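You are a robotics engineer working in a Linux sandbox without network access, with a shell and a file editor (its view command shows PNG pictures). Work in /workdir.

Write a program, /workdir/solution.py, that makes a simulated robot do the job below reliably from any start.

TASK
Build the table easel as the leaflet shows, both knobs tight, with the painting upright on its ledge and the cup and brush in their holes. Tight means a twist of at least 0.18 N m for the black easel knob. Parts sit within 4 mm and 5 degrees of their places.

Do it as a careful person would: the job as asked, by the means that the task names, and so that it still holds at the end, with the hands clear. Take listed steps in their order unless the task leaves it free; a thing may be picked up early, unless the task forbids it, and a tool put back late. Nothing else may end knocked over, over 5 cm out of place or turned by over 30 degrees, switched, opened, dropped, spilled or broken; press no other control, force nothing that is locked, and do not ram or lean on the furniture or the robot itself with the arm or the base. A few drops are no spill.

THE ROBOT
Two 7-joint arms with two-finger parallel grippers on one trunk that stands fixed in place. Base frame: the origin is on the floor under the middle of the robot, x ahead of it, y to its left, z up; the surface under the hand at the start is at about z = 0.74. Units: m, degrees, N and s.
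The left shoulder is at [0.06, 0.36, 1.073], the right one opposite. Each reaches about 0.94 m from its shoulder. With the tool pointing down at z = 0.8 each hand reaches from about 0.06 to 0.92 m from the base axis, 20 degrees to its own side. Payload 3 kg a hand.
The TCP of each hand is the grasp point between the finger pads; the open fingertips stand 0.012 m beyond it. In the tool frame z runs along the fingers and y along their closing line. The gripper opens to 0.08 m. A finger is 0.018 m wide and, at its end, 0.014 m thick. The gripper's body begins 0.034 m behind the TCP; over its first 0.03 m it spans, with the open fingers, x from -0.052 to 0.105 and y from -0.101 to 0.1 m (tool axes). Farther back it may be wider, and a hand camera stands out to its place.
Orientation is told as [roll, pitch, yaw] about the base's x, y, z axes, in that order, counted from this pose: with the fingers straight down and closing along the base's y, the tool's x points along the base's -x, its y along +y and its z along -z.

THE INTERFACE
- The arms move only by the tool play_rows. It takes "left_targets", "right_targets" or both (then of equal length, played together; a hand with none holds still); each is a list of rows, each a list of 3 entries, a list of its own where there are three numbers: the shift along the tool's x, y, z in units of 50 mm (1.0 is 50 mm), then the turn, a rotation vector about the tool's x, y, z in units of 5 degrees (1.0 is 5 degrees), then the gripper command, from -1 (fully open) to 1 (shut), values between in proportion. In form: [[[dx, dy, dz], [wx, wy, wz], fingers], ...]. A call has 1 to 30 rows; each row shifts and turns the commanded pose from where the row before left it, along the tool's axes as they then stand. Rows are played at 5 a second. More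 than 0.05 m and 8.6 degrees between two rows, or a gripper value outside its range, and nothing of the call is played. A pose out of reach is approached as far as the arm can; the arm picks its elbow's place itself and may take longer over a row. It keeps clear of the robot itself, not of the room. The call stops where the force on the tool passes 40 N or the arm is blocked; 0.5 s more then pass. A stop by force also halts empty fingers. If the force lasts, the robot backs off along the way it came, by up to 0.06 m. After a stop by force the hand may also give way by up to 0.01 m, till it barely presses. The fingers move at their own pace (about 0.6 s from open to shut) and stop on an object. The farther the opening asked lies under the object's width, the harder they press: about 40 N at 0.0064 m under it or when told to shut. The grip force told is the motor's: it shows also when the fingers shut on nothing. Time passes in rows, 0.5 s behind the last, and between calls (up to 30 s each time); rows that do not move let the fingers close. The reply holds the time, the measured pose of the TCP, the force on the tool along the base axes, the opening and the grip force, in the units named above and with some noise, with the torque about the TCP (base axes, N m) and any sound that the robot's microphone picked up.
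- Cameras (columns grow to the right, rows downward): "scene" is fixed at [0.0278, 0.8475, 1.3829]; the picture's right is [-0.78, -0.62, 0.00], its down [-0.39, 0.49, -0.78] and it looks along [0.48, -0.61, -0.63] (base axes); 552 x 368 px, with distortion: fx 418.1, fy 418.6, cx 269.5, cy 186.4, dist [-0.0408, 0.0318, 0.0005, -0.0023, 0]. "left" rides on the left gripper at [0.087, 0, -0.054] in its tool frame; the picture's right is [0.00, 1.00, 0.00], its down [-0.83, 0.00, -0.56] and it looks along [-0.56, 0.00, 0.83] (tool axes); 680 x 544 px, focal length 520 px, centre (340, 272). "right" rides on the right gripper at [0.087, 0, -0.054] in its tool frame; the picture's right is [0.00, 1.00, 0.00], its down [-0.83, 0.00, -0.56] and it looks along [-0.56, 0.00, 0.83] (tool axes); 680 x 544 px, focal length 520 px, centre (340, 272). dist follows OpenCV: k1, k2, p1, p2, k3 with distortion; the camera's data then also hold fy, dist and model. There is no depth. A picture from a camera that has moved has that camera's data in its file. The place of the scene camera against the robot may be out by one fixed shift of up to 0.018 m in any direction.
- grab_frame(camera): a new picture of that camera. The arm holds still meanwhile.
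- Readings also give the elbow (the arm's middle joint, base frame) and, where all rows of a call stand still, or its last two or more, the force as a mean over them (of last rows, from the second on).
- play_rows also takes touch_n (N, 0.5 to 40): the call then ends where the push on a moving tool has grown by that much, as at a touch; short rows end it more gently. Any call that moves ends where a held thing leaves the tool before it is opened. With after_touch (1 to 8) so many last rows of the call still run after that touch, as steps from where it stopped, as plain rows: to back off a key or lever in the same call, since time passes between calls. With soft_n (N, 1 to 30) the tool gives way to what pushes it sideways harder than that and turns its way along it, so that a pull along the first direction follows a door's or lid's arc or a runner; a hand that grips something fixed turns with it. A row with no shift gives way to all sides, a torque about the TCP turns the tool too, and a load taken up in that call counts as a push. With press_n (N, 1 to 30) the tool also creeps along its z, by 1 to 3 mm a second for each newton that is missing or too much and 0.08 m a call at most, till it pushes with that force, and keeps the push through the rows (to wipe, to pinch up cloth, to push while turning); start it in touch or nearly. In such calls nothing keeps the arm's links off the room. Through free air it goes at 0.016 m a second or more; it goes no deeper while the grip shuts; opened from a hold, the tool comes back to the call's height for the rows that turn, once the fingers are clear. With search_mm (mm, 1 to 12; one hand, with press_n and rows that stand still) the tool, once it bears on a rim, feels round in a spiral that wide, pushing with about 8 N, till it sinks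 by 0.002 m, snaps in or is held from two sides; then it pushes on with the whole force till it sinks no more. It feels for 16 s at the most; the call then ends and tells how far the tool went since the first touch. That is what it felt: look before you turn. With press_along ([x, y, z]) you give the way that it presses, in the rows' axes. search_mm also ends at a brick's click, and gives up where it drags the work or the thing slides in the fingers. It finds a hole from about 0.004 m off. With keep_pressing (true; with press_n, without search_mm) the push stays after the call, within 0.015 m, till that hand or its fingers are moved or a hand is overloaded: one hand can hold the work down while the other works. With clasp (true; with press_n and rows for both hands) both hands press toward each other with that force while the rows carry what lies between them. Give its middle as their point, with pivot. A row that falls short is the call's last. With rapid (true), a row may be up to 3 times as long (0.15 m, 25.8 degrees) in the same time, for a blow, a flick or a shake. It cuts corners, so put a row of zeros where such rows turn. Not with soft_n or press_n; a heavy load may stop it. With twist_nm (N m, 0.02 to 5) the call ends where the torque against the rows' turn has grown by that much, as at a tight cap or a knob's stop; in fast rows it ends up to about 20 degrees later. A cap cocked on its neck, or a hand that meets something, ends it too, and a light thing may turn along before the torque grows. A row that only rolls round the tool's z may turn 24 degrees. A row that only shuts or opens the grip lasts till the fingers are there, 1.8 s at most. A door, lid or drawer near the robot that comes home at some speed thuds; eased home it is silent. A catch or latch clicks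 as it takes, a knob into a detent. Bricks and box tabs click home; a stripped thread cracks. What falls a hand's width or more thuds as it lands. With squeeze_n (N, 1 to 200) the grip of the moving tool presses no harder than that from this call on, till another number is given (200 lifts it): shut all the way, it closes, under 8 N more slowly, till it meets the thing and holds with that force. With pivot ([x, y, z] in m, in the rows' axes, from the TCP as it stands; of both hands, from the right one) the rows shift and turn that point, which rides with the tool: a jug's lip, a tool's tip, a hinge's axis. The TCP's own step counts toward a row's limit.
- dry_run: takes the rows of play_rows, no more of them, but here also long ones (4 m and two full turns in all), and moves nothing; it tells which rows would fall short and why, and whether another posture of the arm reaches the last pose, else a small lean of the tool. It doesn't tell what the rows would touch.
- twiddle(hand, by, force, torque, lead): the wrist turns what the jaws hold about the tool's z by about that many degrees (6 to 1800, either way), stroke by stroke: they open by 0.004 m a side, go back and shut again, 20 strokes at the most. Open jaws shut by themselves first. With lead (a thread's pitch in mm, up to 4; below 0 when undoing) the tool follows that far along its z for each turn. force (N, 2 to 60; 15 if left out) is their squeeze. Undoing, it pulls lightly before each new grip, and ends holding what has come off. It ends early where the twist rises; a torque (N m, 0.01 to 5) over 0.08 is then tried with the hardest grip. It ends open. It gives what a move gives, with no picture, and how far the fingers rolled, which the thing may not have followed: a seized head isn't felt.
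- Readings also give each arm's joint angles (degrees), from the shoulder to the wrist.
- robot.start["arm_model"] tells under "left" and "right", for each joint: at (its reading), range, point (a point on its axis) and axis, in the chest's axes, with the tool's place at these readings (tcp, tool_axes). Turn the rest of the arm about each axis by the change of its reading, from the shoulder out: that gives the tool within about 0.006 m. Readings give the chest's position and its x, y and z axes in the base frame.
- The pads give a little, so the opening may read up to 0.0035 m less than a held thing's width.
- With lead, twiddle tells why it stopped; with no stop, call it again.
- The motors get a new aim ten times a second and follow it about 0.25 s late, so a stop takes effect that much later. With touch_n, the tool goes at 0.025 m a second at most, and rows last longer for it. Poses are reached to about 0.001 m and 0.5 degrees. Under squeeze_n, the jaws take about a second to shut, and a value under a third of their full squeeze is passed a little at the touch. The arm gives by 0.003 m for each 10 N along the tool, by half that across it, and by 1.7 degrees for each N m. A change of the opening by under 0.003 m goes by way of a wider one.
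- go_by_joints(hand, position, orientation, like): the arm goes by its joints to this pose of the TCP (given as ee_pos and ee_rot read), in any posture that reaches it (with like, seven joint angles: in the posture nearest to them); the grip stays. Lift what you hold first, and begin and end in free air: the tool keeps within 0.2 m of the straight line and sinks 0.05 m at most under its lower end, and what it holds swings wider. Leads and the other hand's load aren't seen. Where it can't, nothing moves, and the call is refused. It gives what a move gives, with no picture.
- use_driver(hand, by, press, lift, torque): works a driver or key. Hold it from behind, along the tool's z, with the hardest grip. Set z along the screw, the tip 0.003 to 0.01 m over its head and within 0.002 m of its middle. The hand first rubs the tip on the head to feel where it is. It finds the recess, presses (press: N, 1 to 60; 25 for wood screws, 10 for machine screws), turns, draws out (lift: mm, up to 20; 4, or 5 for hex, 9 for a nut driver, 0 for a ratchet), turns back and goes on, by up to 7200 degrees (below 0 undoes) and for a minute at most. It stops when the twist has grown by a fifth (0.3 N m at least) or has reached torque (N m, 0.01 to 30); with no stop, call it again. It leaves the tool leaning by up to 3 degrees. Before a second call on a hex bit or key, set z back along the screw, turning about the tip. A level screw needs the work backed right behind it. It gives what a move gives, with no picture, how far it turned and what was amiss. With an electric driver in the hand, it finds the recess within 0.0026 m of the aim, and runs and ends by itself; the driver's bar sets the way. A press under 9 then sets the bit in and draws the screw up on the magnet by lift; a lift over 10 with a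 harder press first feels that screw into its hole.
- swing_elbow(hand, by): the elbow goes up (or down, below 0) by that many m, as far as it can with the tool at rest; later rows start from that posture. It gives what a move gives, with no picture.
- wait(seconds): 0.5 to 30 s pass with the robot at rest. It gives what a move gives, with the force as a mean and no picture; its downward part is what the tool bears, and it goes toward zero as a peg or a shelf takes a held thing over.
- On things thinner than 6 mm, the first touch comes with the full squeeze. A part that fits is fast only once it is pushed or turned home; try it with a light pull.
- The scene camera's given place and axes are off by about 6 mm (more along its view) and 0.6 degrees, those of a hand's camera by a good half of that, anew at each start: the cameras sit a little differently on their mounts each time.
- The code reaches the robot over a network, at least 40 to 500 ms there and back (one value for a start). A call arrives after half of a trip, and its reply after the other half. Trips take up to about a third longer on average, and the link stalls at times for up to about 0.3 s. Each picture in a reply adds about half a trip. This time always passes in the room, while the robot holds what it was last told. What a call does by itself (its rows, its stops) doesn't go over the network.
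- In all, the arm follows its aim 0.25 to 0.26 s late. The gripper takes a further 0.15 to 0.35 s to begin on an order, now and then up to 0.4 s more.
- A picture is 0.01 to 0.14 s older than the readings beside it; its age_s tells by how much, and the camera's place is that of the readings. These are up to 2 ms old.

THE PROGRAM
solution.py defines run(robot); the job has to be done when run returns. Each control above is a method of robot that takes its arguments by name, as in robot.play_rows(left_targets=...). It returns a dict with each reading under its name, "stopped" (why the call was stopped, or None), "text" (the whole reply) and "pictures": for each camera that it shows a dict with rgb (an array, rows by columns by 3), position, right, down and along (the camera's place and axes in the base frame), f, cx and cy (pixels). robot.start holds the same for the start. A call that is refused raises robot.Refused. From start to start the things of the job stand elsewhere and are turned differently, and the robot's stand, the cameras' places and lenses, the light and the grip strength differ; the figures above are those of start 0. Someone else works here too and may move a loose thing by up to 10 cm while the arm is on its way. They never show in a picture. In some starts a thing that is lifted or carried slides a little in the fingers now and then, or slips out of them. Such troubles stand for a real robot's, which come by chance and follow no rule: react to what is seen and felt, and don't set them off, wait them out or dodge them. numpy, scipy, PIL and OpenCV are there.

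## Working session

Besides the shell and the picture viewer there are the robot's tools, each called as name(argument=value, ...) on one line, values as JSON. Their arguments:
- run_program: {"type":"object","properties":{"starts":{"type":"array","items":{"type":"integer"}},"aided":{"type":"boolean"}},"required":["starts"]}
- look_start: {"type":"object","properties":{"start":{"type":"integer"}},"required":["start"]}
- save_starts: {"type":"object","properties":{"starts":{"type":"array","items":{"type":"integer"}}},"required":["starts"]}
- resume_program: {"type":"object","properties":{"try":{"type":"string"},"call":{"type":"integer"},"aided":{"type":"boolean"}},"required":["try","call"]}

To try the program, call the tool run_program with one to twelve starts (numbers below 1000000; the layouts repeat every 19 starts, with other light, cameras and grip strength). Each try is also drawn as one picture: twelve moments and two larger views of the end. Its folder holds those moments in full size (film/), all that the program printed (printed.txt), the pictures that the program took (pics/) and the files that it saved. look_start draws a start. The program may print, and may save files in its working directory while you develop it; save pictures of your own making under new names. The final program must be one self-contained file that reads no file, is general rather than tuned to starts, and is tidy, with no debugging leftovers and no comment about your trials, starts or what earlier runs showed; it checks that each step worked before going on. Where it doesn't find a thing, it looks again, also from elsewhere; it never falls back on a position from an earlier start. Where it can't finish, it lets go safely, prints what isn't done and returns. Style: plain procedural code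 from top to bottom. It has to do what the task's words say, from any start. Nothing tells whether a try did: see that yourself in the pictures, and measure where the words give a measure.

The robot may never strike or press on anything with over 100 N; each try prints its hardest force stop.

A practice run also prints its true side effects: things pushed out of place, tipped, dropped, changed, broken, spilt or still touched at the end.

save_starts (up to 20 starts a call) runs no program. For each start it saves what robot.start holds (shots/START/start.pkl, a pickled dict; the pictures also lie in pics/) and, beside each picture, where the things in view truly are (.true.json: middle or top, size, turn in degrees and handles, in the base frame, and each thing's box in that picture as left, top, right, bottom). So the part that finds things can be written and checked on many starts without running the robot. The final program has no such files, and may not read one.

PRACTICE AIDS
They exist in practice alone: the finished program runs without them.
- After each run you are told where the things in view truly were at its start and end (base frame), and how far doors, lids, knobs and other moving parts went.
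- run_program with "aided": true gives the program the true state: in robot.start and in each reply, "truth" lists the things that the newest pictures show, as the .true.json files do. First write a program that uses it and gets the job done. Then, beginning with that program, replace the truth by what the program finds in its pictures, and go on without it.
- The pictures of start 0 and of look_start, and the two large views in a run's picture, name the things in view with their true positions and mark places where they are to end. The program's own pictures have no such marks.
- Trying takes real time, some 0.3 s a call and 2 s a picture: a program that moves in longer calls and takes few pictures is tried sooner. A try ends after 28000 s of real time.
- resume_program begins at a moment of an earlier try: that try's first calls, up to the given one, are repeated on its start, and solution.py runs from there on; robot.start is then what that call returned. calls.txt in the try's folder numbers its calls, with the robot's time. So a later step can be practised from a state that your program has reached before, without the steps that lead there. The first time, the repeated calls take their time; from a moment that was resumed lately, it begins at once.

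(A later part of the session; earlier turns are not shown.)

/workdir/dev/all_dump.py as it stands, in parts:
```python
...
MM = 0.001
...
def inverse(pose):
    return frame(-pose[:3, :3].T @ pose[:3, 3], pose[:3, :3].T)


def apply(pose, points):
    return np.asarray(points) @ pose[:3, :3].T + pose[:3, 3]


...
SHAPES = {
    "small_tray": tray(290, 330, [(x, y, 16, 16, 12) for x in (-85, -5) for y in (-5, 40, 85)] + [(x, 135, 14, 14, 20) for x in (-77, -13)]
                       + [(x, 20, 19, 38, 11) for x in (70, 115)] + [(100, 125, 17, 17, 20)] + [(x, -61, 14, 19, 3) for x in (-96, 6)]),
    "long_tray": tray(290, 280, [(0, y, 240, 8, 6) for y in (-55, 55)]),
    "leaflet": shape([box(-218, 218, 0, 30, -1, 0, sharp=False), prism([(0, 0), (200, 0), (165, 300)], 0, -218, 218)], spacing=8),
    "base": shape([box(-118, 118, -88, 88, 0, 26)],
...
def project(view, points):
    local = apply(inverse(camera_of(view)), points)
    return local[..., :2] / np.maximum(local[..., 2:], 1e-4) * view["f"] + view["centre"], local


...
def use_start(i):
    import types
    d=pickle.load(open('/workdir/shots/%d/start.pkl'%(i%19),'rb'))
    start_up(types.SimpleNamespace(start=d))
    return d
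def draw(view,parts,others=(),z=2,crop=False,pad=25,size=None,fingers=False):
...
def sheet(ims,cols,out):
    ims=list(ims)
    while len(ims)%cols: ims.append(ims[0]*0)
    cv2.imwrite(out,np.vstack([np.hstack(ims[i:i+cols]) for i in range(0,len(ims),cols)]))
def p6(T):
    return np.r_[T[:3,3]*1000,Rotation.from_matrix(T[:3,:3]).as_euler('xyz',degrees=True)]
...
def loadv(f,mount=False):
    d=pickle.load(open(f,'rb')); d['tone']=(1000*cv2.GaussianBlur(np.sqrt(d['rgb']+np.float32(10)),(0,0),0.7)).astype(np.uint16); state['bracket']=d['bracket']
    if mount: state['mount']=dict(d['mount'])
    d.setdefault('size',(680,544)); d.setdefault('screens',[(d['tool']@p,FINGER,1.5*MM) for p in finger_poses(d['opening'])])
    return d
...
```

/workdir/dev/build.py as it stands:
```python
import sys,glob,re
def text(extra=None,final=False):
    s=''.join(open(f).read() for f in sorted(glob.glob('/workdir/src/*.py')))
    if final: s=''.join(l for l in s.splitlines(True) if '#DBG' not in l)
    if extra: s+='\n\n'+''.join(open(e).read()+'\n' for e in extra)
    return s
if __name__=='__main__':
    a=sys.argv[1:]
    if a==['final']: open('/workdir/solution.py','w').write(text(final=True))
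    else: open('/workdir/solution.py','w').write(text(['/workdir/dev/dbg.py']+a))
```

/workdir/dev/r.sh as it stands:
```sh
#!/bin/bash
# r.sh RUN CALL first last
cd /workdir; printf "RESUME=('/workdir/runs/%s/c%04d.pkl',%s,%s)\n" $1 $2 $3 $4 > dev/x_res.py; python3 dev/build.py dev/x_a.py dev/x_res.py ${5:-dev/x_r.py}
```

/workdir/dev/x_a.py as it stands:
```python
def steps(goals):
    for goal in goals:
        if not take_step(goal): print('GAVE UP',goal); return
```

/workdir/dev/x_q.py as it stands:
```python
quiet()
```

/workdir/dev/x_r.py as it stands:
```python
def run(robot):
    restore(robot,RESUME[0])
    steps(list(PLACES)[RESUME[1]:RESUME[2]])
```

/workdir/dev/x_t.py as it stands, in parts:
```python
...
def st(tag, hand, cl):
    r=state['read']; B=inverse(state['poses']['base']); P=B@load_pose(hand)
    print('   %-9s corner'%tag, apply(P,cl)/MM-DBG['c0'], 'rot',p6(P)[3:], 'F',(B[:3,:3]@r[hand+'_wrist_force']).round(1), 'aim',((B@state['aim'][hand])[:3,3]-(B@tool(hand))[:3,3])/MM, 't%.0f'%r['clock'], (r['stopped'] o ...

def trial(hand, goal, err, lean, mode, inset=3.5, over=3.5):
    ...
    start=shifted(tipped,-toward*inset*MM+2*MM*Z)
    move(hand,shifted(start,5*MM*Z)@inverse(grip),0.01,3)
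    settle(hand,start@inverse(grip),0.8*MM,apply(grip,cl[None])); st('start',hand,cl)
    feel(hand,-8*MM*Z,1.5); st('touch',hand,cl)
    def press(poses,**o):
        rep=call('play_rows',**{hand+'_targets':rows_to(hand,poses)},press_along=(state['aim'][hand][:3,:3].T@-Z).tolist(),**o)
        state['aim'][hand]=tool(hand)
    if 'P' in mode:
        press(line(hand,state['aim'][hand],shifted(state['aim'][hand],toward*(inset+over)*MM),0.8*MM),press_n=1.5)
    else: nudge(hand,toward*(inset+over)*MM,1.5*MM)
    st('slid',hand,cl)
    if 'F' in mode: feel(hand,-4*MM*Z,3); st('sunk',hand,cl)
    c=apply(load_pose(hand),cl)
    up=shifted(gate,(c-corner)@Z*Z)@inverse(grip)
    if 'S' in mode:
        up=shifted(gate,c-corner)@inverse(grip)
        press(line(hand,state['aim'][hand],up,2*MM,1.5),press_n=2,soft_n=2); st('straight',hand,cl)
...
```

```bash
cd /workdir; cut -c1-150 runs/042_start0/printed.txt | head -34
```

```text
TRIAL (0, 0) (7, 7) F
   start     corner [-3.14 -3.33  1.41] rot [-7.18  6.96 -0.56] F [ 0.1 -0.2 -0.9] aim [-1.09  1.18  0.11] t230 
   touch     corner [-4.38 -4.14 -2.58] rot [-7.22  6.97 -0.57] F [ 0.1 -0.2 -0.7] aim [ 0.12  1.87 -0.  ] t232 and): the force on the tool changed by
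   slid      corner [ 1.37  2.29 -2.72] rot [-7.41  7.33 -0.56] F [-0.8 -1.   0.4] aim [0.23 1.86 0.3 ] t234 
   sunk      corner [ 1.31  2.49 -7.02] rot [-7.31  7.1  -0.51] F [-1.5 -2.4 -1.1] aim [1.03 1.95 0.5 ] t236 
   straight  corner [ 2.15  1.7  -8.34] rot [ 0.27 -0.14 -0.27] F [0.5 1.2 0.1] aim [ 0.12  0.89 -0.61] t240 
   home      corner [  2.15   1.43 -20.08] rot [ 0.12 -0.04 -0.31] F [ 0.9 -0.4 -0. ] aim [-0.18  0.7  -0.  ] t243 hand): the force on the tool change
   RESULT depth 20.1 
   out       corner [1.92 0.77 7.08] rot [-0.03  0.06 -0.25] F [ 0.1  0.4 -1.3] aim [-0.28  0.9   0.91] t246 
TRIAL (0, 0) (-7, -7) F
   start     corner [3.71 3.17 1.84] rot [ 6.94 -6.96 -0.69] F [ 0.1 -0.8 -0.3] aim [0.07 1.86 1.42] t248 
   touch     corner [ 2.69  3.19 -3.06] rot [ 6.94 -6.96 -0.59] F [-0.8 -1.  -1.8] aim [ 1.07  1.84 -0.  ] t251 hand): the force on the tool changed b
   slid      corner [-1.26  0.47 -1.97] rot [ 8.08 -7.36 -0.88] F [ 0.4  3.3 -1.9] aim [-0.65  1.07 -0.8 ] t253 
   sunk      corner [-2.54 -0.43 -1.05] rot [ 7.88 -6.99 -0.8 ] F [0.2 1.2 2. ] aim [-0.54  1.37 -0.  ] t254 and): the force on the tool changed by as
   straight  corner [-1.67  0.14 -4.32] rot [ 0.87  0.06 -0.42] F [-0.6  2.4  0.5] aim [-0.33  0.95  1.16] t258 
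   home      corner [ -1.75  -0.09 -20.04] rot [ 0.52  0.16 -0.31] F [ 0.2  1.9 -0.6] aim [-0.54  0.06  0.  ] t262 hand): the force on the tool change
   RESULT depth 20.0 
   out       corner [-2.28 -3.06  7.58] rot [-0.03  0.26 -0.35] F [-0.1 -0.3 -1. ] aim [-0.33  1.35  0.46] t264 
TRIAL (0, 0) (7, 7) P
   start     corner [-3.75 -3.36  1.73] rot [-6.97  6.8  -0.58] F [-0.7 -0.1 -0.3] aim [0.78 1.84 0.39] t267 
   touch     corner [-3.4  -2.45 -2.88] rot [-6.93  6.78 -0.57] F [-0.4  0.1  1.1] aim [ 0.47  1.04 -0.  ] t270 hand): the force on the tool changed b
   slid      corner [ 0.65  1.94 -4.52] rot [-7.41  7.33 -0.66] F [-1.4 -1.4 -1. ] aim [0. 0. 0.] t273 
   straight  corner [ 2.56  3.06 -7.42] rot [-0.03 -0.04 -0.25] F [-1.8 -0.9 -1.4] aim [-0.61 -1.4   0.89] t277 
   home      corner [  3.     2.98 -20.16] rot [ 0.17 -0.34 -0.3 ] F [-0.8 -1.2 -0.3] aim [-0.1  -0.71  0.  ] t280 hand): the force on the tool change
   RESULT depth 20.3 
   out       corner [5.26 4.65 8.83] rot [ 0.43 -0.64 -0.33] F [-0.4 -0.6 -1.4] aim [-1.41 -1.59 -0.65] t282 
TRIAL (0, 0) (-7, -7) PS
   start     corner [3.87 3.28 2.58] rot [ 7.45 -7.37 -0.51] F [ 0.6  0.7 -0.4] aim [-0.45 -0.53  0.3 ] t285 
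   touch     corner [ 3.7   3.68 -4.52] rot [ 7.45 -7.37 -0.61] F [-0.2 -0.3 -0.5] aim [-0.26 -0.94  0.  ] t288 hand): the force on the tool changed b
   slid      corner [-0.52  1.33 -6.46] rot [ 8.32 -7.92 -0.77] F [1.6 2.2 1.1] aim [0. 0. 0.] t292 
   straight  corner [ -2.59  -0.31 -10.11] rot [-0.07  0.26 -0.07] F [ 0.1  1.5 -1.1] aim [0. 0. 0.] t296 
   home      corner [ -3.12  -0.   -20.01] rot [-0.27  0.46 -0.12] F [0.8 1.2 4.4] aim [0. 0. 0.] t298 
   RESULT depth 20.1 
   out       corner [-3.87 -0.02  6.75] rot [-0.51  0.76 -0.18] F [-0.7  0.1 -1.2] aim [-0.21 -0.7   1.54] t301 
```

```bash
cd /workdir; python3 - <<'E'
s=open('dev/x_t.py').read()
s=s.replace("0.8*MM),press_n=1.5)","0.8*MM),press_n=2,**({'soft_n':3} if 'Q' in mode else {}))")
s=s.replace("(r['stopped'] or '')[24:90]","(r['stopped'] or '')[30:60]")
open('dev/x_t.py','w').write(s)
E
cat > dev/x_u.py <<'E'
GOAL='brace left'
TRIALS=[((0,0),(8,6),'PS',2.5,2.5),((0,0),(-8,6),'PQS',2.5,2.5),((1.5,1.5),(8,6),'PQS',2.5,2.5),((-1.5,-1.5),(8,6),'PQS',2.5,2.5),((1.5,-1.5),(-8,6),'PS',2.5,2.5),((-1.5,1.5),(-8,6),'PS',2.5,2.5)]
E
cat dev/x_u.py dev/x_t.py dev/x_q.py > dev/x_v.py; dev/r.sh 041_start17 300 0 1 dev/x_v.py
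```

```text
(no output)
```

resume_program(try="041_start17", call=300, aided=true)

```text
start 17: the program ran to its end; ended at 633 s after 47 calls; force stops 0; side effects: easel brace0 is still touched; picture: runs/043_start17/film.png
truly, at the start (base frame, m): easel base middle [0.531, 0.146, 0.753], turned -18.0 degrees; easel upright middle [0.512, 0.554, 0.762], turned 7.0 degrees; easel brace middle [0.555, -0.23, 0.77], turned -90.0 degrees; red ledge peg middle [0.474, -0.074, 0.753], turned 0.0 degrees; easel upright middle [0.51, 0.503, 0.762], turned 7.0 degrees; easel brace middle [0.555, -0.275, 0.77], turned -90.0 degrees; red ledge peg middle [0.474, -0.156, 0.753], turned -180.0 degrees; easel ledge middle [0.504, 0.425, 0.769], turned 178.0 degrees; easel slat middle [0.53, -0.115, 0.765], turned -90.0 degrees; easel slat middle [0.575, -0.115, 0.765], turned -90.0 degrees; easel slat middle [0.62, -0.115, 0.765], turned -90.0 degrees; easel top rail middle [0.427, 0.342, 0.758], turned 6.0 degrees; flower painting middle [0.67, -0.115, 0.821], turned -90.0 degrees; teal dipper middle [0.46, -0.256, 0.763], turned 178.0 degrees; purple brush middle [0.66, -0.26, 0.823], turned -90.0 degrees; black easel knob middle [0.402, -0.109, 0.753], turned 73.0 degrees
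truly, at the end (base frame, m): easel base middle [0.531, 0.146, 0.753], turned -18.0 degrees; easel upright middle [0.618, 0.141, 0.854], turned 161.0 degrees; red ledge peg middle [0.474, -0.074, 0.753], turned 0.0 degrees; easel upright middle [0.457, 0.194, 0.854], turned -18.0 degrees; easel brace middle [0.555, -0.275, 0.77], turned -90.0 degrees; red ledge peg middle [0.474, -0.156, 0.753], turned -180.0 degrees; easel ledge middle [0.504, 0.425, 0.769], turned 178.0 degrees; easel slat middle [0.53, -0.115, 0.765], turned -90.0 degrees; easel slat middle [0.575, -0.115, 0.765], turned -90.0 degrees; easel slat middle [0.62, -0.115, 0.765], turned -90.0 degrees; flower painting middle [0.67, -0.115, 0.821], turned -90.0 degrees; teal dipper middle [0.46, -0.256, 0.763], turned 178.0 degrees; purple brush middle [0.66, -0.26, 0.823], turned -90.0 degrees; black easel knob middle [0.402, -0.109, 0.753], turned 73.0 degrees; black easel knob middle [0.842, -0.167, 0.747], turned 102.0 degrees; long parts board middle [0.504, 0.443, 0.746], turned -92.0 degrees
```

```bash
cd /workdir; cut -c1-130 runs/043_start17/dev.txt
```

```text
TRIAL (0, 0) (8, 6) PS
   start     corner [-2.92 -2.49  1.37] rot [-6.14  7.85 -0.82] F [1.1 0.8 0.2] aim [-2.9  -2.69  1.67] t546 
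   touch     corner [-3.27 -2.4  -0.93] rot [-6.14  7.85 -0.82] F [-0.5  0.2  0.7] aim [-2.55 -2.78  0.  ] t547 the force on the t
   slid      corner [-0.86  0.62 -3.83] rot [-6.28  8.37 -1.04] F [-7.2 -1.3  2.7] aim [0. 0. 0.] t550 
   straight  corner [-0.4   1.91 -3.19] rot [-0.01 -0.16  0.08] F [-2.6 -2.9 -0.2] aim [0. 0. 0.] t552 
   home      corner [ -0.37   1.59 -11.68] rot [ 0.19 -0.35  0.36] F [-1.9 -2.3  3.5] aim [0. 0. 0.] t555 
   RESULT depth 11.8 
   out       corner [0.5  2.99 7.43] rot [ 0.29 -0.44  0.5 ] F [-0.4 -0.3  0.3] aim [-0.83 -1.33  0.73] t557 
TRIAL (0, 0) (-8, 6) PQS
   start     corner [ 2.33 -2.3   1.56] rot [-5.72 -8.22  0.66] F [-0.1  1.6  0.8] aim [-0.45 -0.93  0.68] t560 
   touch     corner [ 2.46 -2.36  0.26] rot [-5.72 -8.22  0.66] F [-0.8  1.3 -0. ] aim [-0.58 -0.87  0.  ] t562 the force on the t
   slid      corner [-0.9   1.52 -2.83] rot [-5.95 -8.56  0.79] F [ 5.1 -2.2  1.3] aim [0. 0. 0.] t565 
   straight  corner [-1.42  1.93 -2.9 ] rot [-0.21  0.11  0.06] F [ 2.2 -1.6 -0.6] aim [0. 0. 0.] t567 
   home      corner [ -1.29   1.32 -11.98] rot [-0.12  0.29 -0.02] F [-1.6 -0.2  7.1] aim [0. 0. 0.] t570 
   RESULT depth 11.9 
   out       corner [-1.25  2.17  6.12] rot [-0.12  0.29  0.08] F [-0.1  0.2 -0.1] aim [-0.03 -0.85  1.84] t572 
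TRIAL (1.5, 1.5) (8, 6) PQS
   start     corner [-0.98 -0.93  2.28] rot [-6.25  8.02 -0.54] F [ 0.8 -0.7  0.5] aim [ 0.52 -0.66  1.55] t576 
   touch     corner [-0.28 -0.81 -1.62] rot [-6.25  8.02 -0.54] F [-0.8 -0.2  0.7] aim [-0.17 -0.79  0.  ] t578 the force on the t
   slid      corner [ 1.68  2.86 -2.43] rot [-6.44  8.96 -0.9 ] F [-8.5 -2.7  2.2] aim [0. 0. 0.] t581 
   straight  corner [ 1.62  3.28 -2.24] rot [-0.31 -0.62 -0.22] F [-4.  -3.4 -0.2] aim [0. 0. 0.] t583 
   home      corner [ 1.1   2.84 -9.52] rot [-0.22 -0.9   0.2 ] F [ 2.  -2.4  1.5] aim [0. 0. 0.] t586 
   RESULT depth 9.5 
   out       corner [1.72 3.74 7.97] rot [-0.11 -0.81  0.16] F [-0.4 -0.3 -0.7] aim [-0.67 -0.85 -0.04] t588 
TRIAL (-1.5, -1.5) (8, 6) PQS
   start     corner [-4.12 -4.39  2.13] rot [-5.65  8.15 -0.4 ] F [-0.2  8.   2.5] aim [-1.22 -3.58 -1.25] t592 
   touch     corner [-4.11 -4.27  1.93] rot [-5.66  8.24 -0.55] F [-0.3  5.2  0.9] aim [-1.28 -3.71  0.  ] t594 the force on the t
   slid      corner [-0.01 -1.25 -2.17] rot [-5.65  8.15 -0.6 ] F [-0.   1.  -0.2] aim [0. 0. 0.] t596 
   straight  corner [-0.22 -0.91 -4.49] rot [-0.11 -0.17  0.18] F [1.3 2.3 0.5] aim [0. 0. 0.] t598 
   home      corner [ -0.17  -0.89 -12.2 ] rot [-0.11 -0.07  0.04] F [-1.2  0.7  5.7] aim [0. 0. 0.] t601 
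   RESULT depth 12.1 
   out       corner [-0.07 -0.26  6.  ] rot [-0.21 -0.07  0.14] F [-0.2  0.2 -0.8] aim [-0.1  -0.66  1.93] t603 
TRIAL (1.5, -1.5) (-8, 6) PS
   start     corner [ 3.82 -4.21  1.78] rot [-6.   -7.94  0.45] F [ 0.5  1.9 -0. ] aim [-0.28  0.17  1.83] t606 
   touch     corner [ 3.81 -3.94 -0.51] rot [-6.1  -7.93  0.47] F [-0.9 -0.4  1.1] aim [-0.28 -0.15  0.  ] t608 the force on the t
   slid      corner [-0.28  0.18 -2.2 ] rot [-6.31 -8.    0.45] F [ 1.  -4.7  2.5] aim [0. 0. 0.] t610 
   straight  corner [-0.34  0.19 -1.92] rot [ 0.09 -0.16 -0.02] F [ 1.5 -3.9 -0.4] aim [0. 0. 0.] t613 
   home      corner [ -0.42  -0.26 -10.12] rot [ 0.29 -0.07  0.04] F [-0.  -0.2  0. ] aim [0. 0. 0.] t615 
   RESULT depth 10.3 
   out       corner [-0.42  0.06  7.08] rot [ 0.29 -0.07  0.04] F [ 0.1 -0.5 -0.9] aim [-0.   -0.32  1.1 ] t618 
TRIAL (-1.5, 1.5) (-8, 6) PS
   start     corner [ 0.76 -1.16  1.4 ] rot [-6.19 -7.66  0.53] F [0.4 0.4 0.6] aim [-0.13 -0.25  0.93] t621 
   touch     corner [ 0.54 -0.81 -1.9 ] rot [-6.19 -7.66  0.53] F [ 0.6 -1.  -0.5] aim [ 0.09 -0.6   0.  ] t623 the force on the t
   slid      corner [-1.42  1.72 -2.8 ] rot [-6.35 -8.44  0.5 ] F [ 4.8 -7.5  5.3] aim [0. 0. 0.] t626 
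   straight  corner [-1.98  1.79 -2.86] rot [-0.02  0.57  0.26] F [-1.4 -3.5  2.6] aim [0. 0. 0.] t628 
   home      corner [ -1.82   1.46 -11.67] rot [0.08 0.48 0.3 ] F [ 1.3 -2.6  4.4] aim [0. 0. 0.] t631 
   RESULT depth 11.8 
   out       corner [-2.49  2.15  6.33] rot [0.18 0.57 0.26] F [-0.   0.   0.4] aim [ 0.63 -0.63  1.77] t633 
```

```bash
cd /workdir; grep -h -E "home \[ *-?8[0-9.]+ +3[0-9]" runs/041_start*/dev.txt | cut -c1-120; grep -n -B3 -A12 "peg left: the peg is not" runs/041_start5/dev.txt | head -40 | cut -c1-170; awk '/^46[5-9] |^47[0-3] /{print; getline; print}' runs/041_start5/log.txt | cut -c1-200
```

```text
    home [-86.25  34.14  26.33  -0.1   -0.72  -0.22] F [-0.62 -0.25  0.5 ] T [-0.04 -0.01  0.02] w9.2 STOP
    home [-86.03  34.94  27.62   0.06   0.29  -0.05] F [0.11 0.3  0.5 ] T [ 0.02 -0.   -0.01] w9.1 STOP
    home [84.61 35.54 27.81 -0.3  -0.37 -0.05] F [-0.57  1.22  0.6 ] T [0.02 0.02 0.02] w8.9 STOP
    home [-85.06  34.5   28.57  -0.15   0.21   0.42] F [-0.11 -1.01  0.2 ] T [-0.02  0.02 -0.06] w9.4 STOP
    home [85.16 34.15 28.24  0.23  0.16 -0.17] F [0.16 0.42 0.4 ] T [0.01 0.02 0.01] w9.3 STOP
    home [-84.51  34.69  28.53  -0.28   0.38  -0.43] F [0.31 0.19 0.2 ] T [-0.   -0.01 -0.04] w9.3 STOP
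    home [84.7  35.35 29.16 -0.1   0.33  0.04] F [ 0.34  0.5  -0.  ] T [0.   0.   0.05] w8.9 STOP
158-  plan 3.8 peg 2 right [ 10.    0.  -16.6   0.  -70.    0. ]  drop 0
159-    last look 0.94 [-0.33  0.85 -2.51]
160-    pick peg 2 width 19.5 [-0.01 -0.05  0.53 -0.32 -0.1  -0.5 ] dz -0.4 2.5
161:peg left: the peg is not where it was
162-== call 473 trouble t=885 cpu=83 real=1039 rss=264
163-    find peg 2 0.88 [ 476.09  -75.52  753.92 -177.77   89.93   92.28] [([0.476, -0.074, 0.753], 0.0, 90), ([0.476, -0.156, 0.753], 180.0, 90)]
164-    view 71 51 doubt 0.63
165-    view 72 50 doubt 0.42
166-    look_at peg 2 0.99 [-0.2   0.3  -0.75  0.    0.1   0.29]
167-  plan 4.0 peg 2 right [ 10.    0.  -16.6   0.  -70.    0. ]  drop 0
168-    last look 0.94 [-0.38  1.02 -2.06]
169-    pick peg 2 width 19.7 [-0.52  0.4   0.4  -0.18 -0.33 -0.34] dz -0.4 2.25
170:peg left: the peg is not where it was
171-== call 507 trouble t=945 cpu=86 real=1083 rss=264
172-    find peg 2 0.90 [ 477.33  -75.24  753.38 -177.47   89.91   92.19] [([0.477, -0.074, 0.753], 0.0, 90), ([0.477, -0.155, 0.753], 180.0, 90)]
173-    view 77 50 doubt 0.63
174-    view 78 49 doubt 0.42
175-    look_at peg 2 0.98 [-0.01  0.03 -0.08  0.    0.01  0.36]
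176-  plan 4.0 peg 2 right [ 10.    0.  -16.6   0.  -70.    0. ]  drop 0
177-    last look 0.93 [-0.16  0.93 -2.27]
178-    pick peg 2 width 12.6 [-0.02  0.46 -0.4   0.1   0.   -0.26] dz 0.0 2.25
179-    view 80 37 doubt 1.81
180-    view 81 36 doubt 0.41
181-    view 82 35 doubt 0.39
182-    anchor 80 0.88 0.90 [-1.36  0.08 -0.01] [ 0.12  0.05  0.29 -0.05 -0.12  0.06]
465 play_rows {'right_targets': 1} -> None
    right [474.8 -58.6 803.6] [0.4, 19.7, 90.6] F[0.9, -0.7, 0.0] T[-0.02, 0.01, 0.01] w38.4 g0 q[39.2, 26.7, 0.2, 124.0, -21.8, 44.4, -33.5]
466 grab_frame {'camera': 'right'} -> None
467 play_rows {'right_targets': 9, 'touch_n': 5} -> None
468 play_rows {'right_targets': 16, 'touch_n': 3} -> stopped in row 16 (right hand): the force on the tool changed by as much as was asked; the commanded pose now lies on the row's line, as far along 
    right [474.7 -59.5 760.6] [0.4, 19.7, 90.6] F[0.9, 0.0, 0.8] T[-0.05, -0.03, -0.01] w38.6 g0 q[39.4, 32.6, -0.5, 122.6, -23.5, 40.1, -31.5]
469 play_rows {'right_targets': 1} -> None
    right [474.6 -59.5 762.6] [0.4, 19.7, 90.6] F[0.1, -0.3, -0.2] T[-0.05, -0.01, 0.01] w38.3 g0 q[39.4, 32.3, -0.4, 122.7, -23.4, 40.3, -31.6]
470 play_rows {'right_targets': 1} -> None
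    right [475.4 -58.8 762.6] [0.4, 19.7, 90.6] F[0.2, 0.6, 0.5] T[0.03, 0.0, 0.0] w38.3 g0 q[39.4, 32.4, -0.4, 122.4, -23.3, 40.4, -31.7]
471 play_rows {'right_targets': 1} -> None
    right [474.9 -58.9 762.6] [0.5, 19.7, 90.7] F[-3.3, 0.3, -0.1] T[0.02, 0.05, 0.0] w19.5 g38 q[39.3, 32.4, -0.3, 122.5, -23.3, 40.4, -31.7]
472 play_rows {'right_targets': 1} -> None
    right [475.4 -59.7 762.5] [0.5, 19.7, 90.7] F[-0.6, 0.6, 0.2] T[-0.02, 0.01, -0.01] w37.7 g0 q[39.3, 32.4, -0.4, 122.5, -23.3, 40.4, -31.8]
473 play_rows {'right_targets': 7} -> None
    right [475.4 -59.1 811.6] [0.5, 19.7, 90.7] F[0.3, -0.5, 0.5] T[0.01, 0.03, -0.01] w37.7 g0 q[38.6, 25.7, 0.8, 124.1, -21.8, 45.3, -33.8]
```

```bash
cd /workdir/dev; export OMP_NUM_THREADS=1 OPENBLAS_NUM_THREADS=1; cat env.py lay.py tj.py; python3 - <<'E'
from env import *
use_start(5)
ims=[]
for k in (71,72,73,77,78,79):
    v=loadv('/workdir/runs/041_start5/v%03d.pkl'%k,True)
    P=v['poses']; name='peg 2'
    px=project(v,apply(P[name],SHAPES['peg']['middle'])[None])[0][0]
    im=draw(v,[('peg',P[name]),('small_tray',P['small_tray'])],z=1)[::-1,::-1]
    raw=v['rgb'][...,::-1]
    x,y=px.astype(int); s=70
    pad=lambda a: cv2.copyMakeBorder(np.ascontiguousarray(a),s,s,s,s,cv2.BORDER_CONSTANT)[y:y+2*s,x:x+2*s]
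    ims.append(cv2.resize(pad(raw),(420,420),interpolation=cv2.INTER_CUBIC))
sheet(ims,3,'a.png')
print(p6(inverse(P['small_tray'])@P['peg 2']),p6(inverse(P['small_tray'])@P['peg 1']))
E
```

```text
import sys,re,glob,time; sys.path.insert(0,'/workdir/dev')
import build
exec(compile(build.text(['/workdir/dev/dbg.py']),'/workdir/dev/all_dump.py','exec'))
open('/workdir/dev/all_dump.py','w').write(build.text(['/workdir/dev/dbg.py']))
from env import *
def setup(i,upto=None):
    use_start(i); state['poses'],_,state['top']=pickle.load(open(f'found{i}.pkl','rb'))
    P=state['poses']
    for n,p in P.items():
        k=kind_of(n); low=apply(p,SHAPES[k]['corners'])[:,2].min()
        lv=[0.74] if k in('base','small_tray','long_tray','leaflet') else [0.746] if k in('slat','brace','peg','brush','painting') else [0.752] if k=='upright' else [0.74,0.746,0.752]
        if k in('knob','cup'): p[:3,:3]=np.eye(3); low=p[2,3]
        p[2,3]+=min(lv,key=lambda z:abs(z-(low-0.002)))-low
    for g in PLACES if upto else []:
        if g==upto: break
        k=kind_of(g)
        if k!=kind_of(upto): del P[[n for n in P if kind_of(n)==k and n not in PLACES][0]]
        P[g]=P['base']@PLACES[g]['pose']
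    return P
def why(name):
    kind=kind_of(name); bodies=bodies_of(parts_now([name])); pose=state['poses'][name]
    for g in usable_grips(kind):
        T=spins_of(kind,pose)@g['tool']; T=T[np.isfinite(tilt_cost(T))]
        if not len(T): continue
        f=finger_room(T,g['width']+0.012,bodies); p=palm_room(T,bodies); a={h:arm_room(h,T,bodies,spine_parked(other(h))) for h in HANDS}
        k=np.minimum(np.minimum(f*4,p),np.maximum(*a.values())).argmax()
        print(p6(g['tool']).round(),'f %.1f p %.1f'%(f[k]*1e3,p[k]*1e3),*['%s %.1f (%.0f)'%(h,a[h][k]*1e3,postures(h,T[k][None])[1][0]) for h in HANDS],'max',f.max().round(4),p.max().round(4),max(x.max() for x in a.values()).round(4))
import sys,cv2,numpy as np
d,cols,scale=sys.argv[1],int(sys.argv[2]),float(sys.argv[3]); ims=[]
for n in sys.argv[4:]:
    im=cv2.imread('/workdir/runs/%s/f%03d.jpg'%(d,int(n))); im=cv2.resize(im,None,fx=scale,fy=scale,interpolation=cv2.INTER_AREA); cv2.putText(im,n,(3,16),0,0.6,(0,255,255),1); ims.append(im)
while len(ims)%cols: ims.append(ims[0]*0)
cv2.imwrite('/workdir/dev/a.png',np.vstack([np.hstack(ims[i:i+cols]) for i in range(0,len(ims),cols)]))
[-84.99 -58.17  12.46 171.04  89.82 171.06] [  -4.97  -60.61   12.36 -157.19   89.91   21.9 ]
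```

View /workdir/dev/a.png

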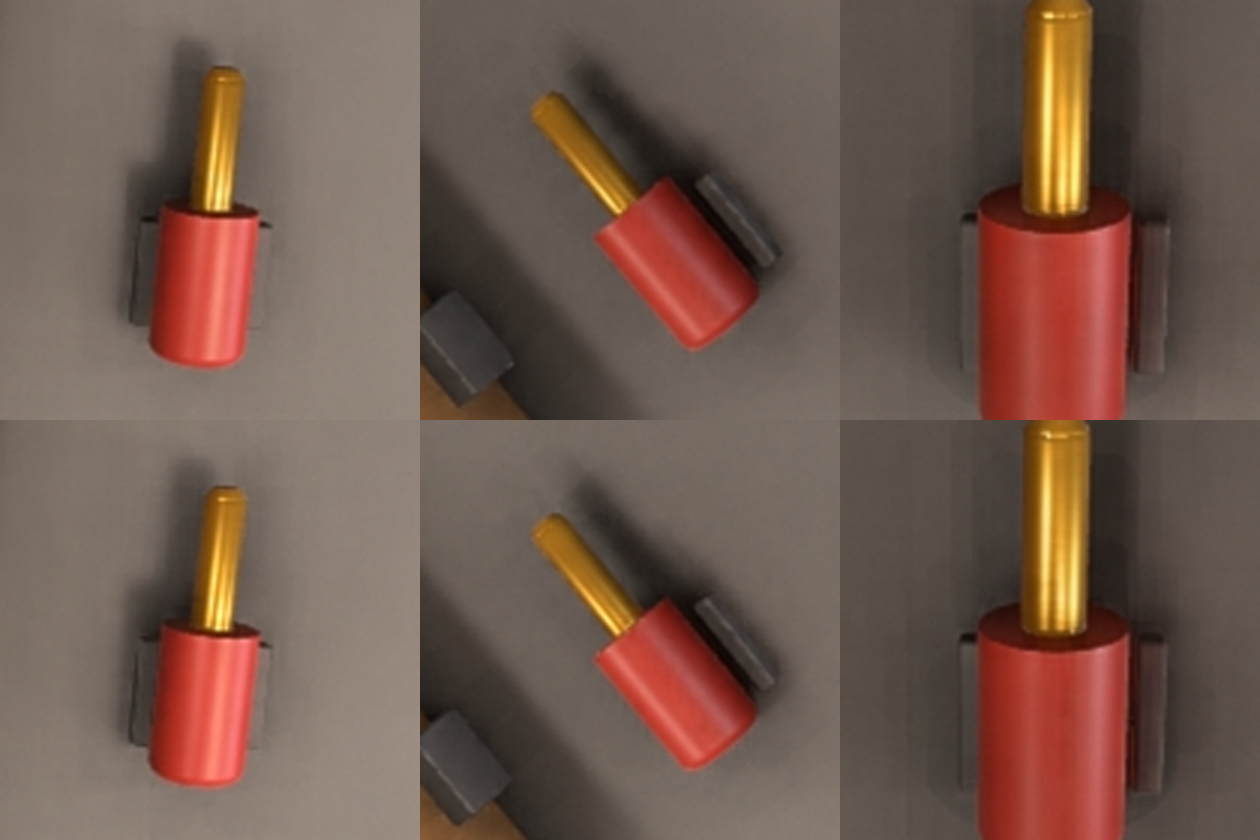

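```bash
cd /workdir; grep -n -A75 "== call 974" runs/041_start5/dev.txt | grep -v stroke | cut -c1-170 | sed -n 1,64p; ls runs/041_start5/f1[3-9]*.jpg | tail -22 | tr '\n' ' '
```

```text
377:== call 974 done rail placed t=1806 cpu=153 real=1994 rss=273
378-    view 137 53 doubt 0.81
379-    view 138 52 doubt 0.72
380-    look_at knob 2 0.88 [-0.54  0.4   0.04  9.19  6.06  0.26]
381-  plan 0.0 knob 2 right [  0.   0.  15. 180.   0. 180.]  drop 0
382-    last look 0.77 [-1.19 -0.03  2.3 ]
383-    pick knob 2 width 26.8 [ 0.51  0.12  0.46 -0.08 -0.17 -0.27] dz 0.4 3.25
384-    anchor 140 0.57 0.74 [-0.42 -1.17 -0.28] [-1.64 -2.37  1.24  0.89 -0.63  0.22]
385-    anchor 141 0.57 0.78 [-0.42 -1.17 -0.28] [-1.96  0.05 -2.4   0.14 -0.31 -0.06]
386-    stud 0.61 [-0.04 -0.27  0.24  0.12 -0.04 -0.2 ]
387-    load knob 2 0.82 [ 3.43 -0.2  -2.07 -0.23 -1.76  0.  ] [0.38 0.07 0.27 0.3  0.34 0.01]
388-    stud [0. 0.] [-87.09  21.18 225.37  -0.17   0.06 130.08] F [ 0.17  0.36 -0.5 ] T [ 0.11 -0.06 -0.01] w26.8 STOP
389-== call 1013 caught t=1877 cpu=157 real=2073 rss=273
397-    twiddle 302.0 the twist at the wrist rose to the torque asked for  F [-0.04 -0.09  0.8 ] T [-0.02 -0.01  0.01] w41.6 STOP
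398-    twiddle 2.0 the twist at the wrist rose to the torque asked for  F [ 0.22  1.44 -0.3 ] T [ 0.    0.01 -0.  ] w42.2 STOP
399-    view 142 92 doubt 0.79
400-    anchor 142 0.81 0.82 [0.31 0.45 0.41] [ 0.3   0.4  -0.89  0.17  0.04 -0.19]
401-    refit knob left 0.89 [-1.3  -1.83  4.05  0.44 -0.41 -0.61]
402-    TRUE knob left [ 0.54 -1.55 -0.  ] yaw 67.0 tilt 1 base err [ 0.09 -1.31 -0.03]
403-    seat 4.7 mm 0.6 deg
404-== call 1035 done knob left t=1981 cpu=159 real=2242 rss=273
405-    view 143 51 doubt 0.86
406-    view 144 50 doubt 0.73
407-    look_at knob 1 0.89 [ 0.53 -0.32  0.08 -0.82 -7.77  0.06]
408-  plan 3.2 knob 1 right [  0.   0.  17. 180. -15.   0.] relay drop 0
409-    last look 0.82 [-1.14 -0.83  1.71]
410-    pick knob 1 width 26.9 [-0.34 -0.18 -0.4   0.   -0.02 -0.04] dz 0.4 3.0
411-    put_down knob 1 [ 0.62 -1.11 -0.35  0.06  0.    0.16]
412-== call 1060 relay knob right t=2026 cpu=162 real=2285 rss=273
413-    view 146 52 doubt 0.76
414-    RESYNC left 0.007111951934837937 0.6118504793131292
415-    view 147 51 doubt 0.70
416-    look_at knob 1 0.76 [ 1.51  0.97 -1.2   1.68  1.63  0.01]
417-  plan 0.7 knob 1 left [  0.   0.  18. 180.   0.   0.]  drop 0
418-    last look 0.00 [0. 0. 0.]
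419-knob right: the knob is not where it was
420-== call 1077 trouble t=2058 cpu=165 real=2310 rss=273
421-    find knob 1 0.74 [ 417.52 -108.72  746.05    1.25   -3.72 -168.02] [([0.446, 0.127, 0.963], 92.0, 1)]
422-    view 152 53 doubt 0.82
423-    view 153 52 doubt 0.71
424-    look_at knob 1 0.69 [-1.21 -1.02  1.56  0.24  0.87  0.04]
425-  plan 0.0 knob 1 left [  0.   0.  15. 180.   0. 180.]  drop 0
426-    last look 0.83 [-1.15  0.72 -0.98]
427-    pick knob 1 width 26.1 [ 0.13  0.06 -0.16 -0.04 -0.18  0.04] dz -0.5 3.25
428-    anchor 155 0.70 0.79 [ 0.13  0.27 -0.11] [ 0.04 -0.3  -0.07  0.09 -0.04 -0.12]
429-    anchor 156 0.70 0.70 [ 0.13  0.27 -0.11] [ 0.38 -1.15 -1.53  0.44 -0.05  0.21]
430-    stud 0.54 [ 0.37 -0.1   0.22 -0.26 -0.5   0.45]
431-    load knob 1 0.75 [-2.09  0.07 -1.25 -0.02  2.26 -0.  ] [0.34 0.08 0.24 0.38 0.41 0.01]
432-    stud [0. 0.] [ 88.31  20.63 223.86  -0.38   0.35 -79.88] F [-0.8  -0.07  0.8 ] T [-0.03  0.05  0.  ] w26.1 STOP
433-    stud [0.7 0. ] [ 88.3   22.98 223.75  -0.28   0.45 -79.87] F [-0.27 -0.1  -0.9 ] T [-0.04  0.04 -0.03] w26.1 STOP
434-    stud [-0.7  0. ] [ 88.27  19.36 224.86  -0.28   0.45 -79.97] F [-0.11  0.71 -0.1 ] T [ 0.02 -0.01  0.04] w26.1 STOP
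435-    stud [0.  0.7] [ 90.1   21.16 224.65  -0.28   0.45 -79.87] F [-0.41  0.08 -0.9 ] T [ 0.   -0.01 -0.05] w26.1 STOP
436-    stud [ 0.  -0.7] [ 87.02  22.36 223.86  -0.28   0.45 -79.87] F [ 0.8   0.07 -0.1 ] T [ 0.01 -0.04  0.03] w26.1 STOP
437-knob right: the knob does not catch on its stud
438-== call 1154 trouble t=2199 cpu=174 real=2482 rss=273
439-    anchor 157 0.61 0.80 [-0.15  1.41 -0.1 ] [ 0.14  1.68 -0.75 -0.51  0.03 -0.01]
440-    anchor 158 0.61 0.63 [-0.15  1.41 -0.1 ] [-1.84 -1.69 -1.32  0.18 -0.57  0.04]
441-    stud 0.55 [ 0.36 -0.1   0.56 -0.08 -0.42  0.45]
442-    load knob 1 0.85 [ 0.11  1.51  0.25  0.24 -0.46 -0.  ] [0.34 0.07 0.24 0.37 0.43 0.01]
443-    stud [0. 0.] [ 88.07  22.21 223.43  -0.21   0.06 -99.77] F [-0.03 -0.54  0.  ] T [ 0.    0.03 -0.02] w26.1 STOP
444-    stud [0.7 0. ] [ 88.88  22.94 223.63  -0.11   0.06 -99.77] F [0.87 0.7  0.6 ] T [-0.02  0.01  0.03] w26.1 STOP
445-    stud [-0.7  0. ] [ 89.12  21.07 223.53  -0.11   0.06 -99.77] F [ 0.32 -0.26 -0.3 ] T [ 0.01 -0.02  0.02] w26.1 STOP
446-    stud [0.  0.7] [ 89.92  21.14 223.63  -0.11   0.06 -99.77] F [-0.72  0.11  0.4 ] T [-0.01  0.02 -0.01] w26.1 STOP
447-    stud [ 0.  -0.7] [ 86.57  21.04 224.63  -0.11   0.06 -99.77] F [0.06 0.85 0.2 ] T [ 0.01  0.02 -0.03] w26.1 STOP
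runs/041_start5/f135.jpg runs/041_start5/f136.jpg runs/041_start5/f137.jpg runs/041_start5/f138.jpg runs/041_start5/f140.jpg runs/041_start5/f141.jpg runs/041_start5/f142.jpg runs/041_start5/f143.jpg runs/041_start5/f144.jpg runs/041_start5/f146.jpg runs/041_start5/f147.jpg runs/041_start5/f149.jpg runs/041_start5/f150.jpg runs/041_start5/f151.jpg runs/041_start5/f152.jpg runs/041_start5/f153.jpg runs/041_start5/f155.jpg runs/041_start5/f156.jpg runs/041_start5/f157.jpg runs/041_start5/f158.jpg runs/041_start5/f159.jpg runs/041_start5/f160.jpg 
```

```bash
cd /workdir; python3 dev/tj.py 041_start5 3 0.55 140 141 155 156 159 160; awk '/^11(1[5-9]|2[0-9]) /{print; getline; print}' runs/041_start5/log.txt | cut -c1-170; grep -h "mean force" runs/041_start5/texts.txt | tail -22 | tr '\n' ' '
```

```text
1115 play_rows {'left_targets': 25} -> None
    left [601.5 202.3 994.7] [0.0, 0.2, 24.8] F[0.0, 0.3, -0.5] T[0.01, -0.04, 0.02] w26.1 g38 q[-88.9, -46.5, 93.3, 117.0, 50.6, 69.7, 7.7]
1116 grab_frame {'camera': 'left'} -> None
1117 dry left every row is in reach
1118 play_rows {'left_targets': 10} -> None
    left [597.3 201.1 995.2] [0.1, 0.3, -54.7] F[1.0, -0.2, -0.1] T[0.01, -0.01, 0.01] w26.1 g38 q[-89.9, -31.6, 99.9, 119.3, 36.0, 60.4, -62.9]
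1119 grab_frame {'camera': 'left'} -> None
1120 wait {'seconds': 1.0} -> None
1121 play_rows {'left_targets': 3} -> None
    left [603.1 202.1 981.5] [-0.2, -1.8, -55.0] F[0.2, 0.9, -0.2] T[0.0, 0.0, 0.01] w26.1 g38 q[-92.7, -31.4, 102.9, 119.9, 38.7, 57.6, -65.2]
1122 play_rows {'left_targets': 1} -> None
    left [603.  202.  980.2] [-0.2, -1.8, -55.0] F[-0.1, 0.1, 0.4] T[0.0, 0.02, -0.01] w26.1 g38 q[-92.8, -31.4, 103.0, 120.0, 38.7, 57.6, -65.3]
1123 play_rows {'left_targets': 1} -> None
    left [603.  202.  980.2] [-0.2, -1.8, -55.0] F[-1.4, -1.2, -1.2] T[-0.02, 0.03, -0.01] w26.1 g38 q[-92.8, -31.4, 103.0, 120.0, 38.7, 57.6, -65.2]
1124 play_rows {'left_targets': 1} -> None
    left [604.6 202.  980.3] [-0.2, -1.8, -55.0] F[-0.2, 0.3, -0.1] T[-0.02, 0.0, 0.0] w26.1 g38 q[-93.2, -31.6, 103.3, 119.7, 38.8, 57.7, -65.3]
1125 play_rows {'left_targets': 1} -> None
    left [603.8 201.4 979.2] [-0.2, -1.8, -55.0] F[0.0, 0.6, -0.1] T[0.0, -0.01, 0.01] w26.1 g38 q[-93.1, -31.6, 103.4, 119.8, 38.9, 57.5, -65.3]
1126 play_rows {'left_targets': 11, 'touch_n': 2} -> stopped in row 5 (left hand): the force on the tool changed by as much as was asked; the commanded pose now lies on t
    left [603.8 201.3 977.7] [-0.3, -1.9, -55.0] F[-0.7, -0.4, 0.8] T[-0.05, 0.03, 0.0] w26.1 g38 q[-93.3, -31.6, 103.7, 119.9, 39.1, 57.4, -65.4]
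1127 play_rows {'left_targets': 4} -> None
    left [603.9 201.2 980.8] [-0.2, -1.8, -55.1] F[-0.2, 0.1, -0.3] T[0.0, 0.0, 0.0] w26.1 g38 q[-93.0, -31.5, 103.2, 119.7, 38.7, 57.6, -65.2]
1128 wait {'seconds': 1.0} -> None
1129 play_rows {'left_targets': 1} -> None
left_mean force: [-0.05, 0.13, -0.22] right_mean force: [-0.07, 0.0, 0.0] left_mean force: [-0.22, -0.11, 0.02] right_mean force: [-0.25, 0.01, -0.16] left_mean force: [-0.06, 0.18, -0.28] right_mean force: [0.21, -0.07, 0.04] left_mean force: [-0.24, 0.03, -0.28] right_mean force: [0.01, 0.06, -0.19] left_mean force: [0.08, -0.04, -0.06] right_mean force: [0.07, 0.09, 0.0] left_mean force: [-0.19, -0.24, 0.1] right_mean force: [-0.07, -0.26, 0.27] left_mean force: [-0.14, -0.03, -0.24] right_mean force: [-0.24, 0.02, -0.04] left_mean force: [0.02, 0.04, 0.12] right_mean force: [-0.21, -0.02, 0.03] left_mean force: [-0.01, 0.23, -0.01] right_mean force: [-0.06, -0.06, 0.14] left_mean force: [0.04, -0.04, -0.06] right_mean force: [0.17, 0.02, -0.21] left_mean force: [-0.22, -0.34, -0.23] right_mean force: [-0.11, 0.23, -0.16] 
```

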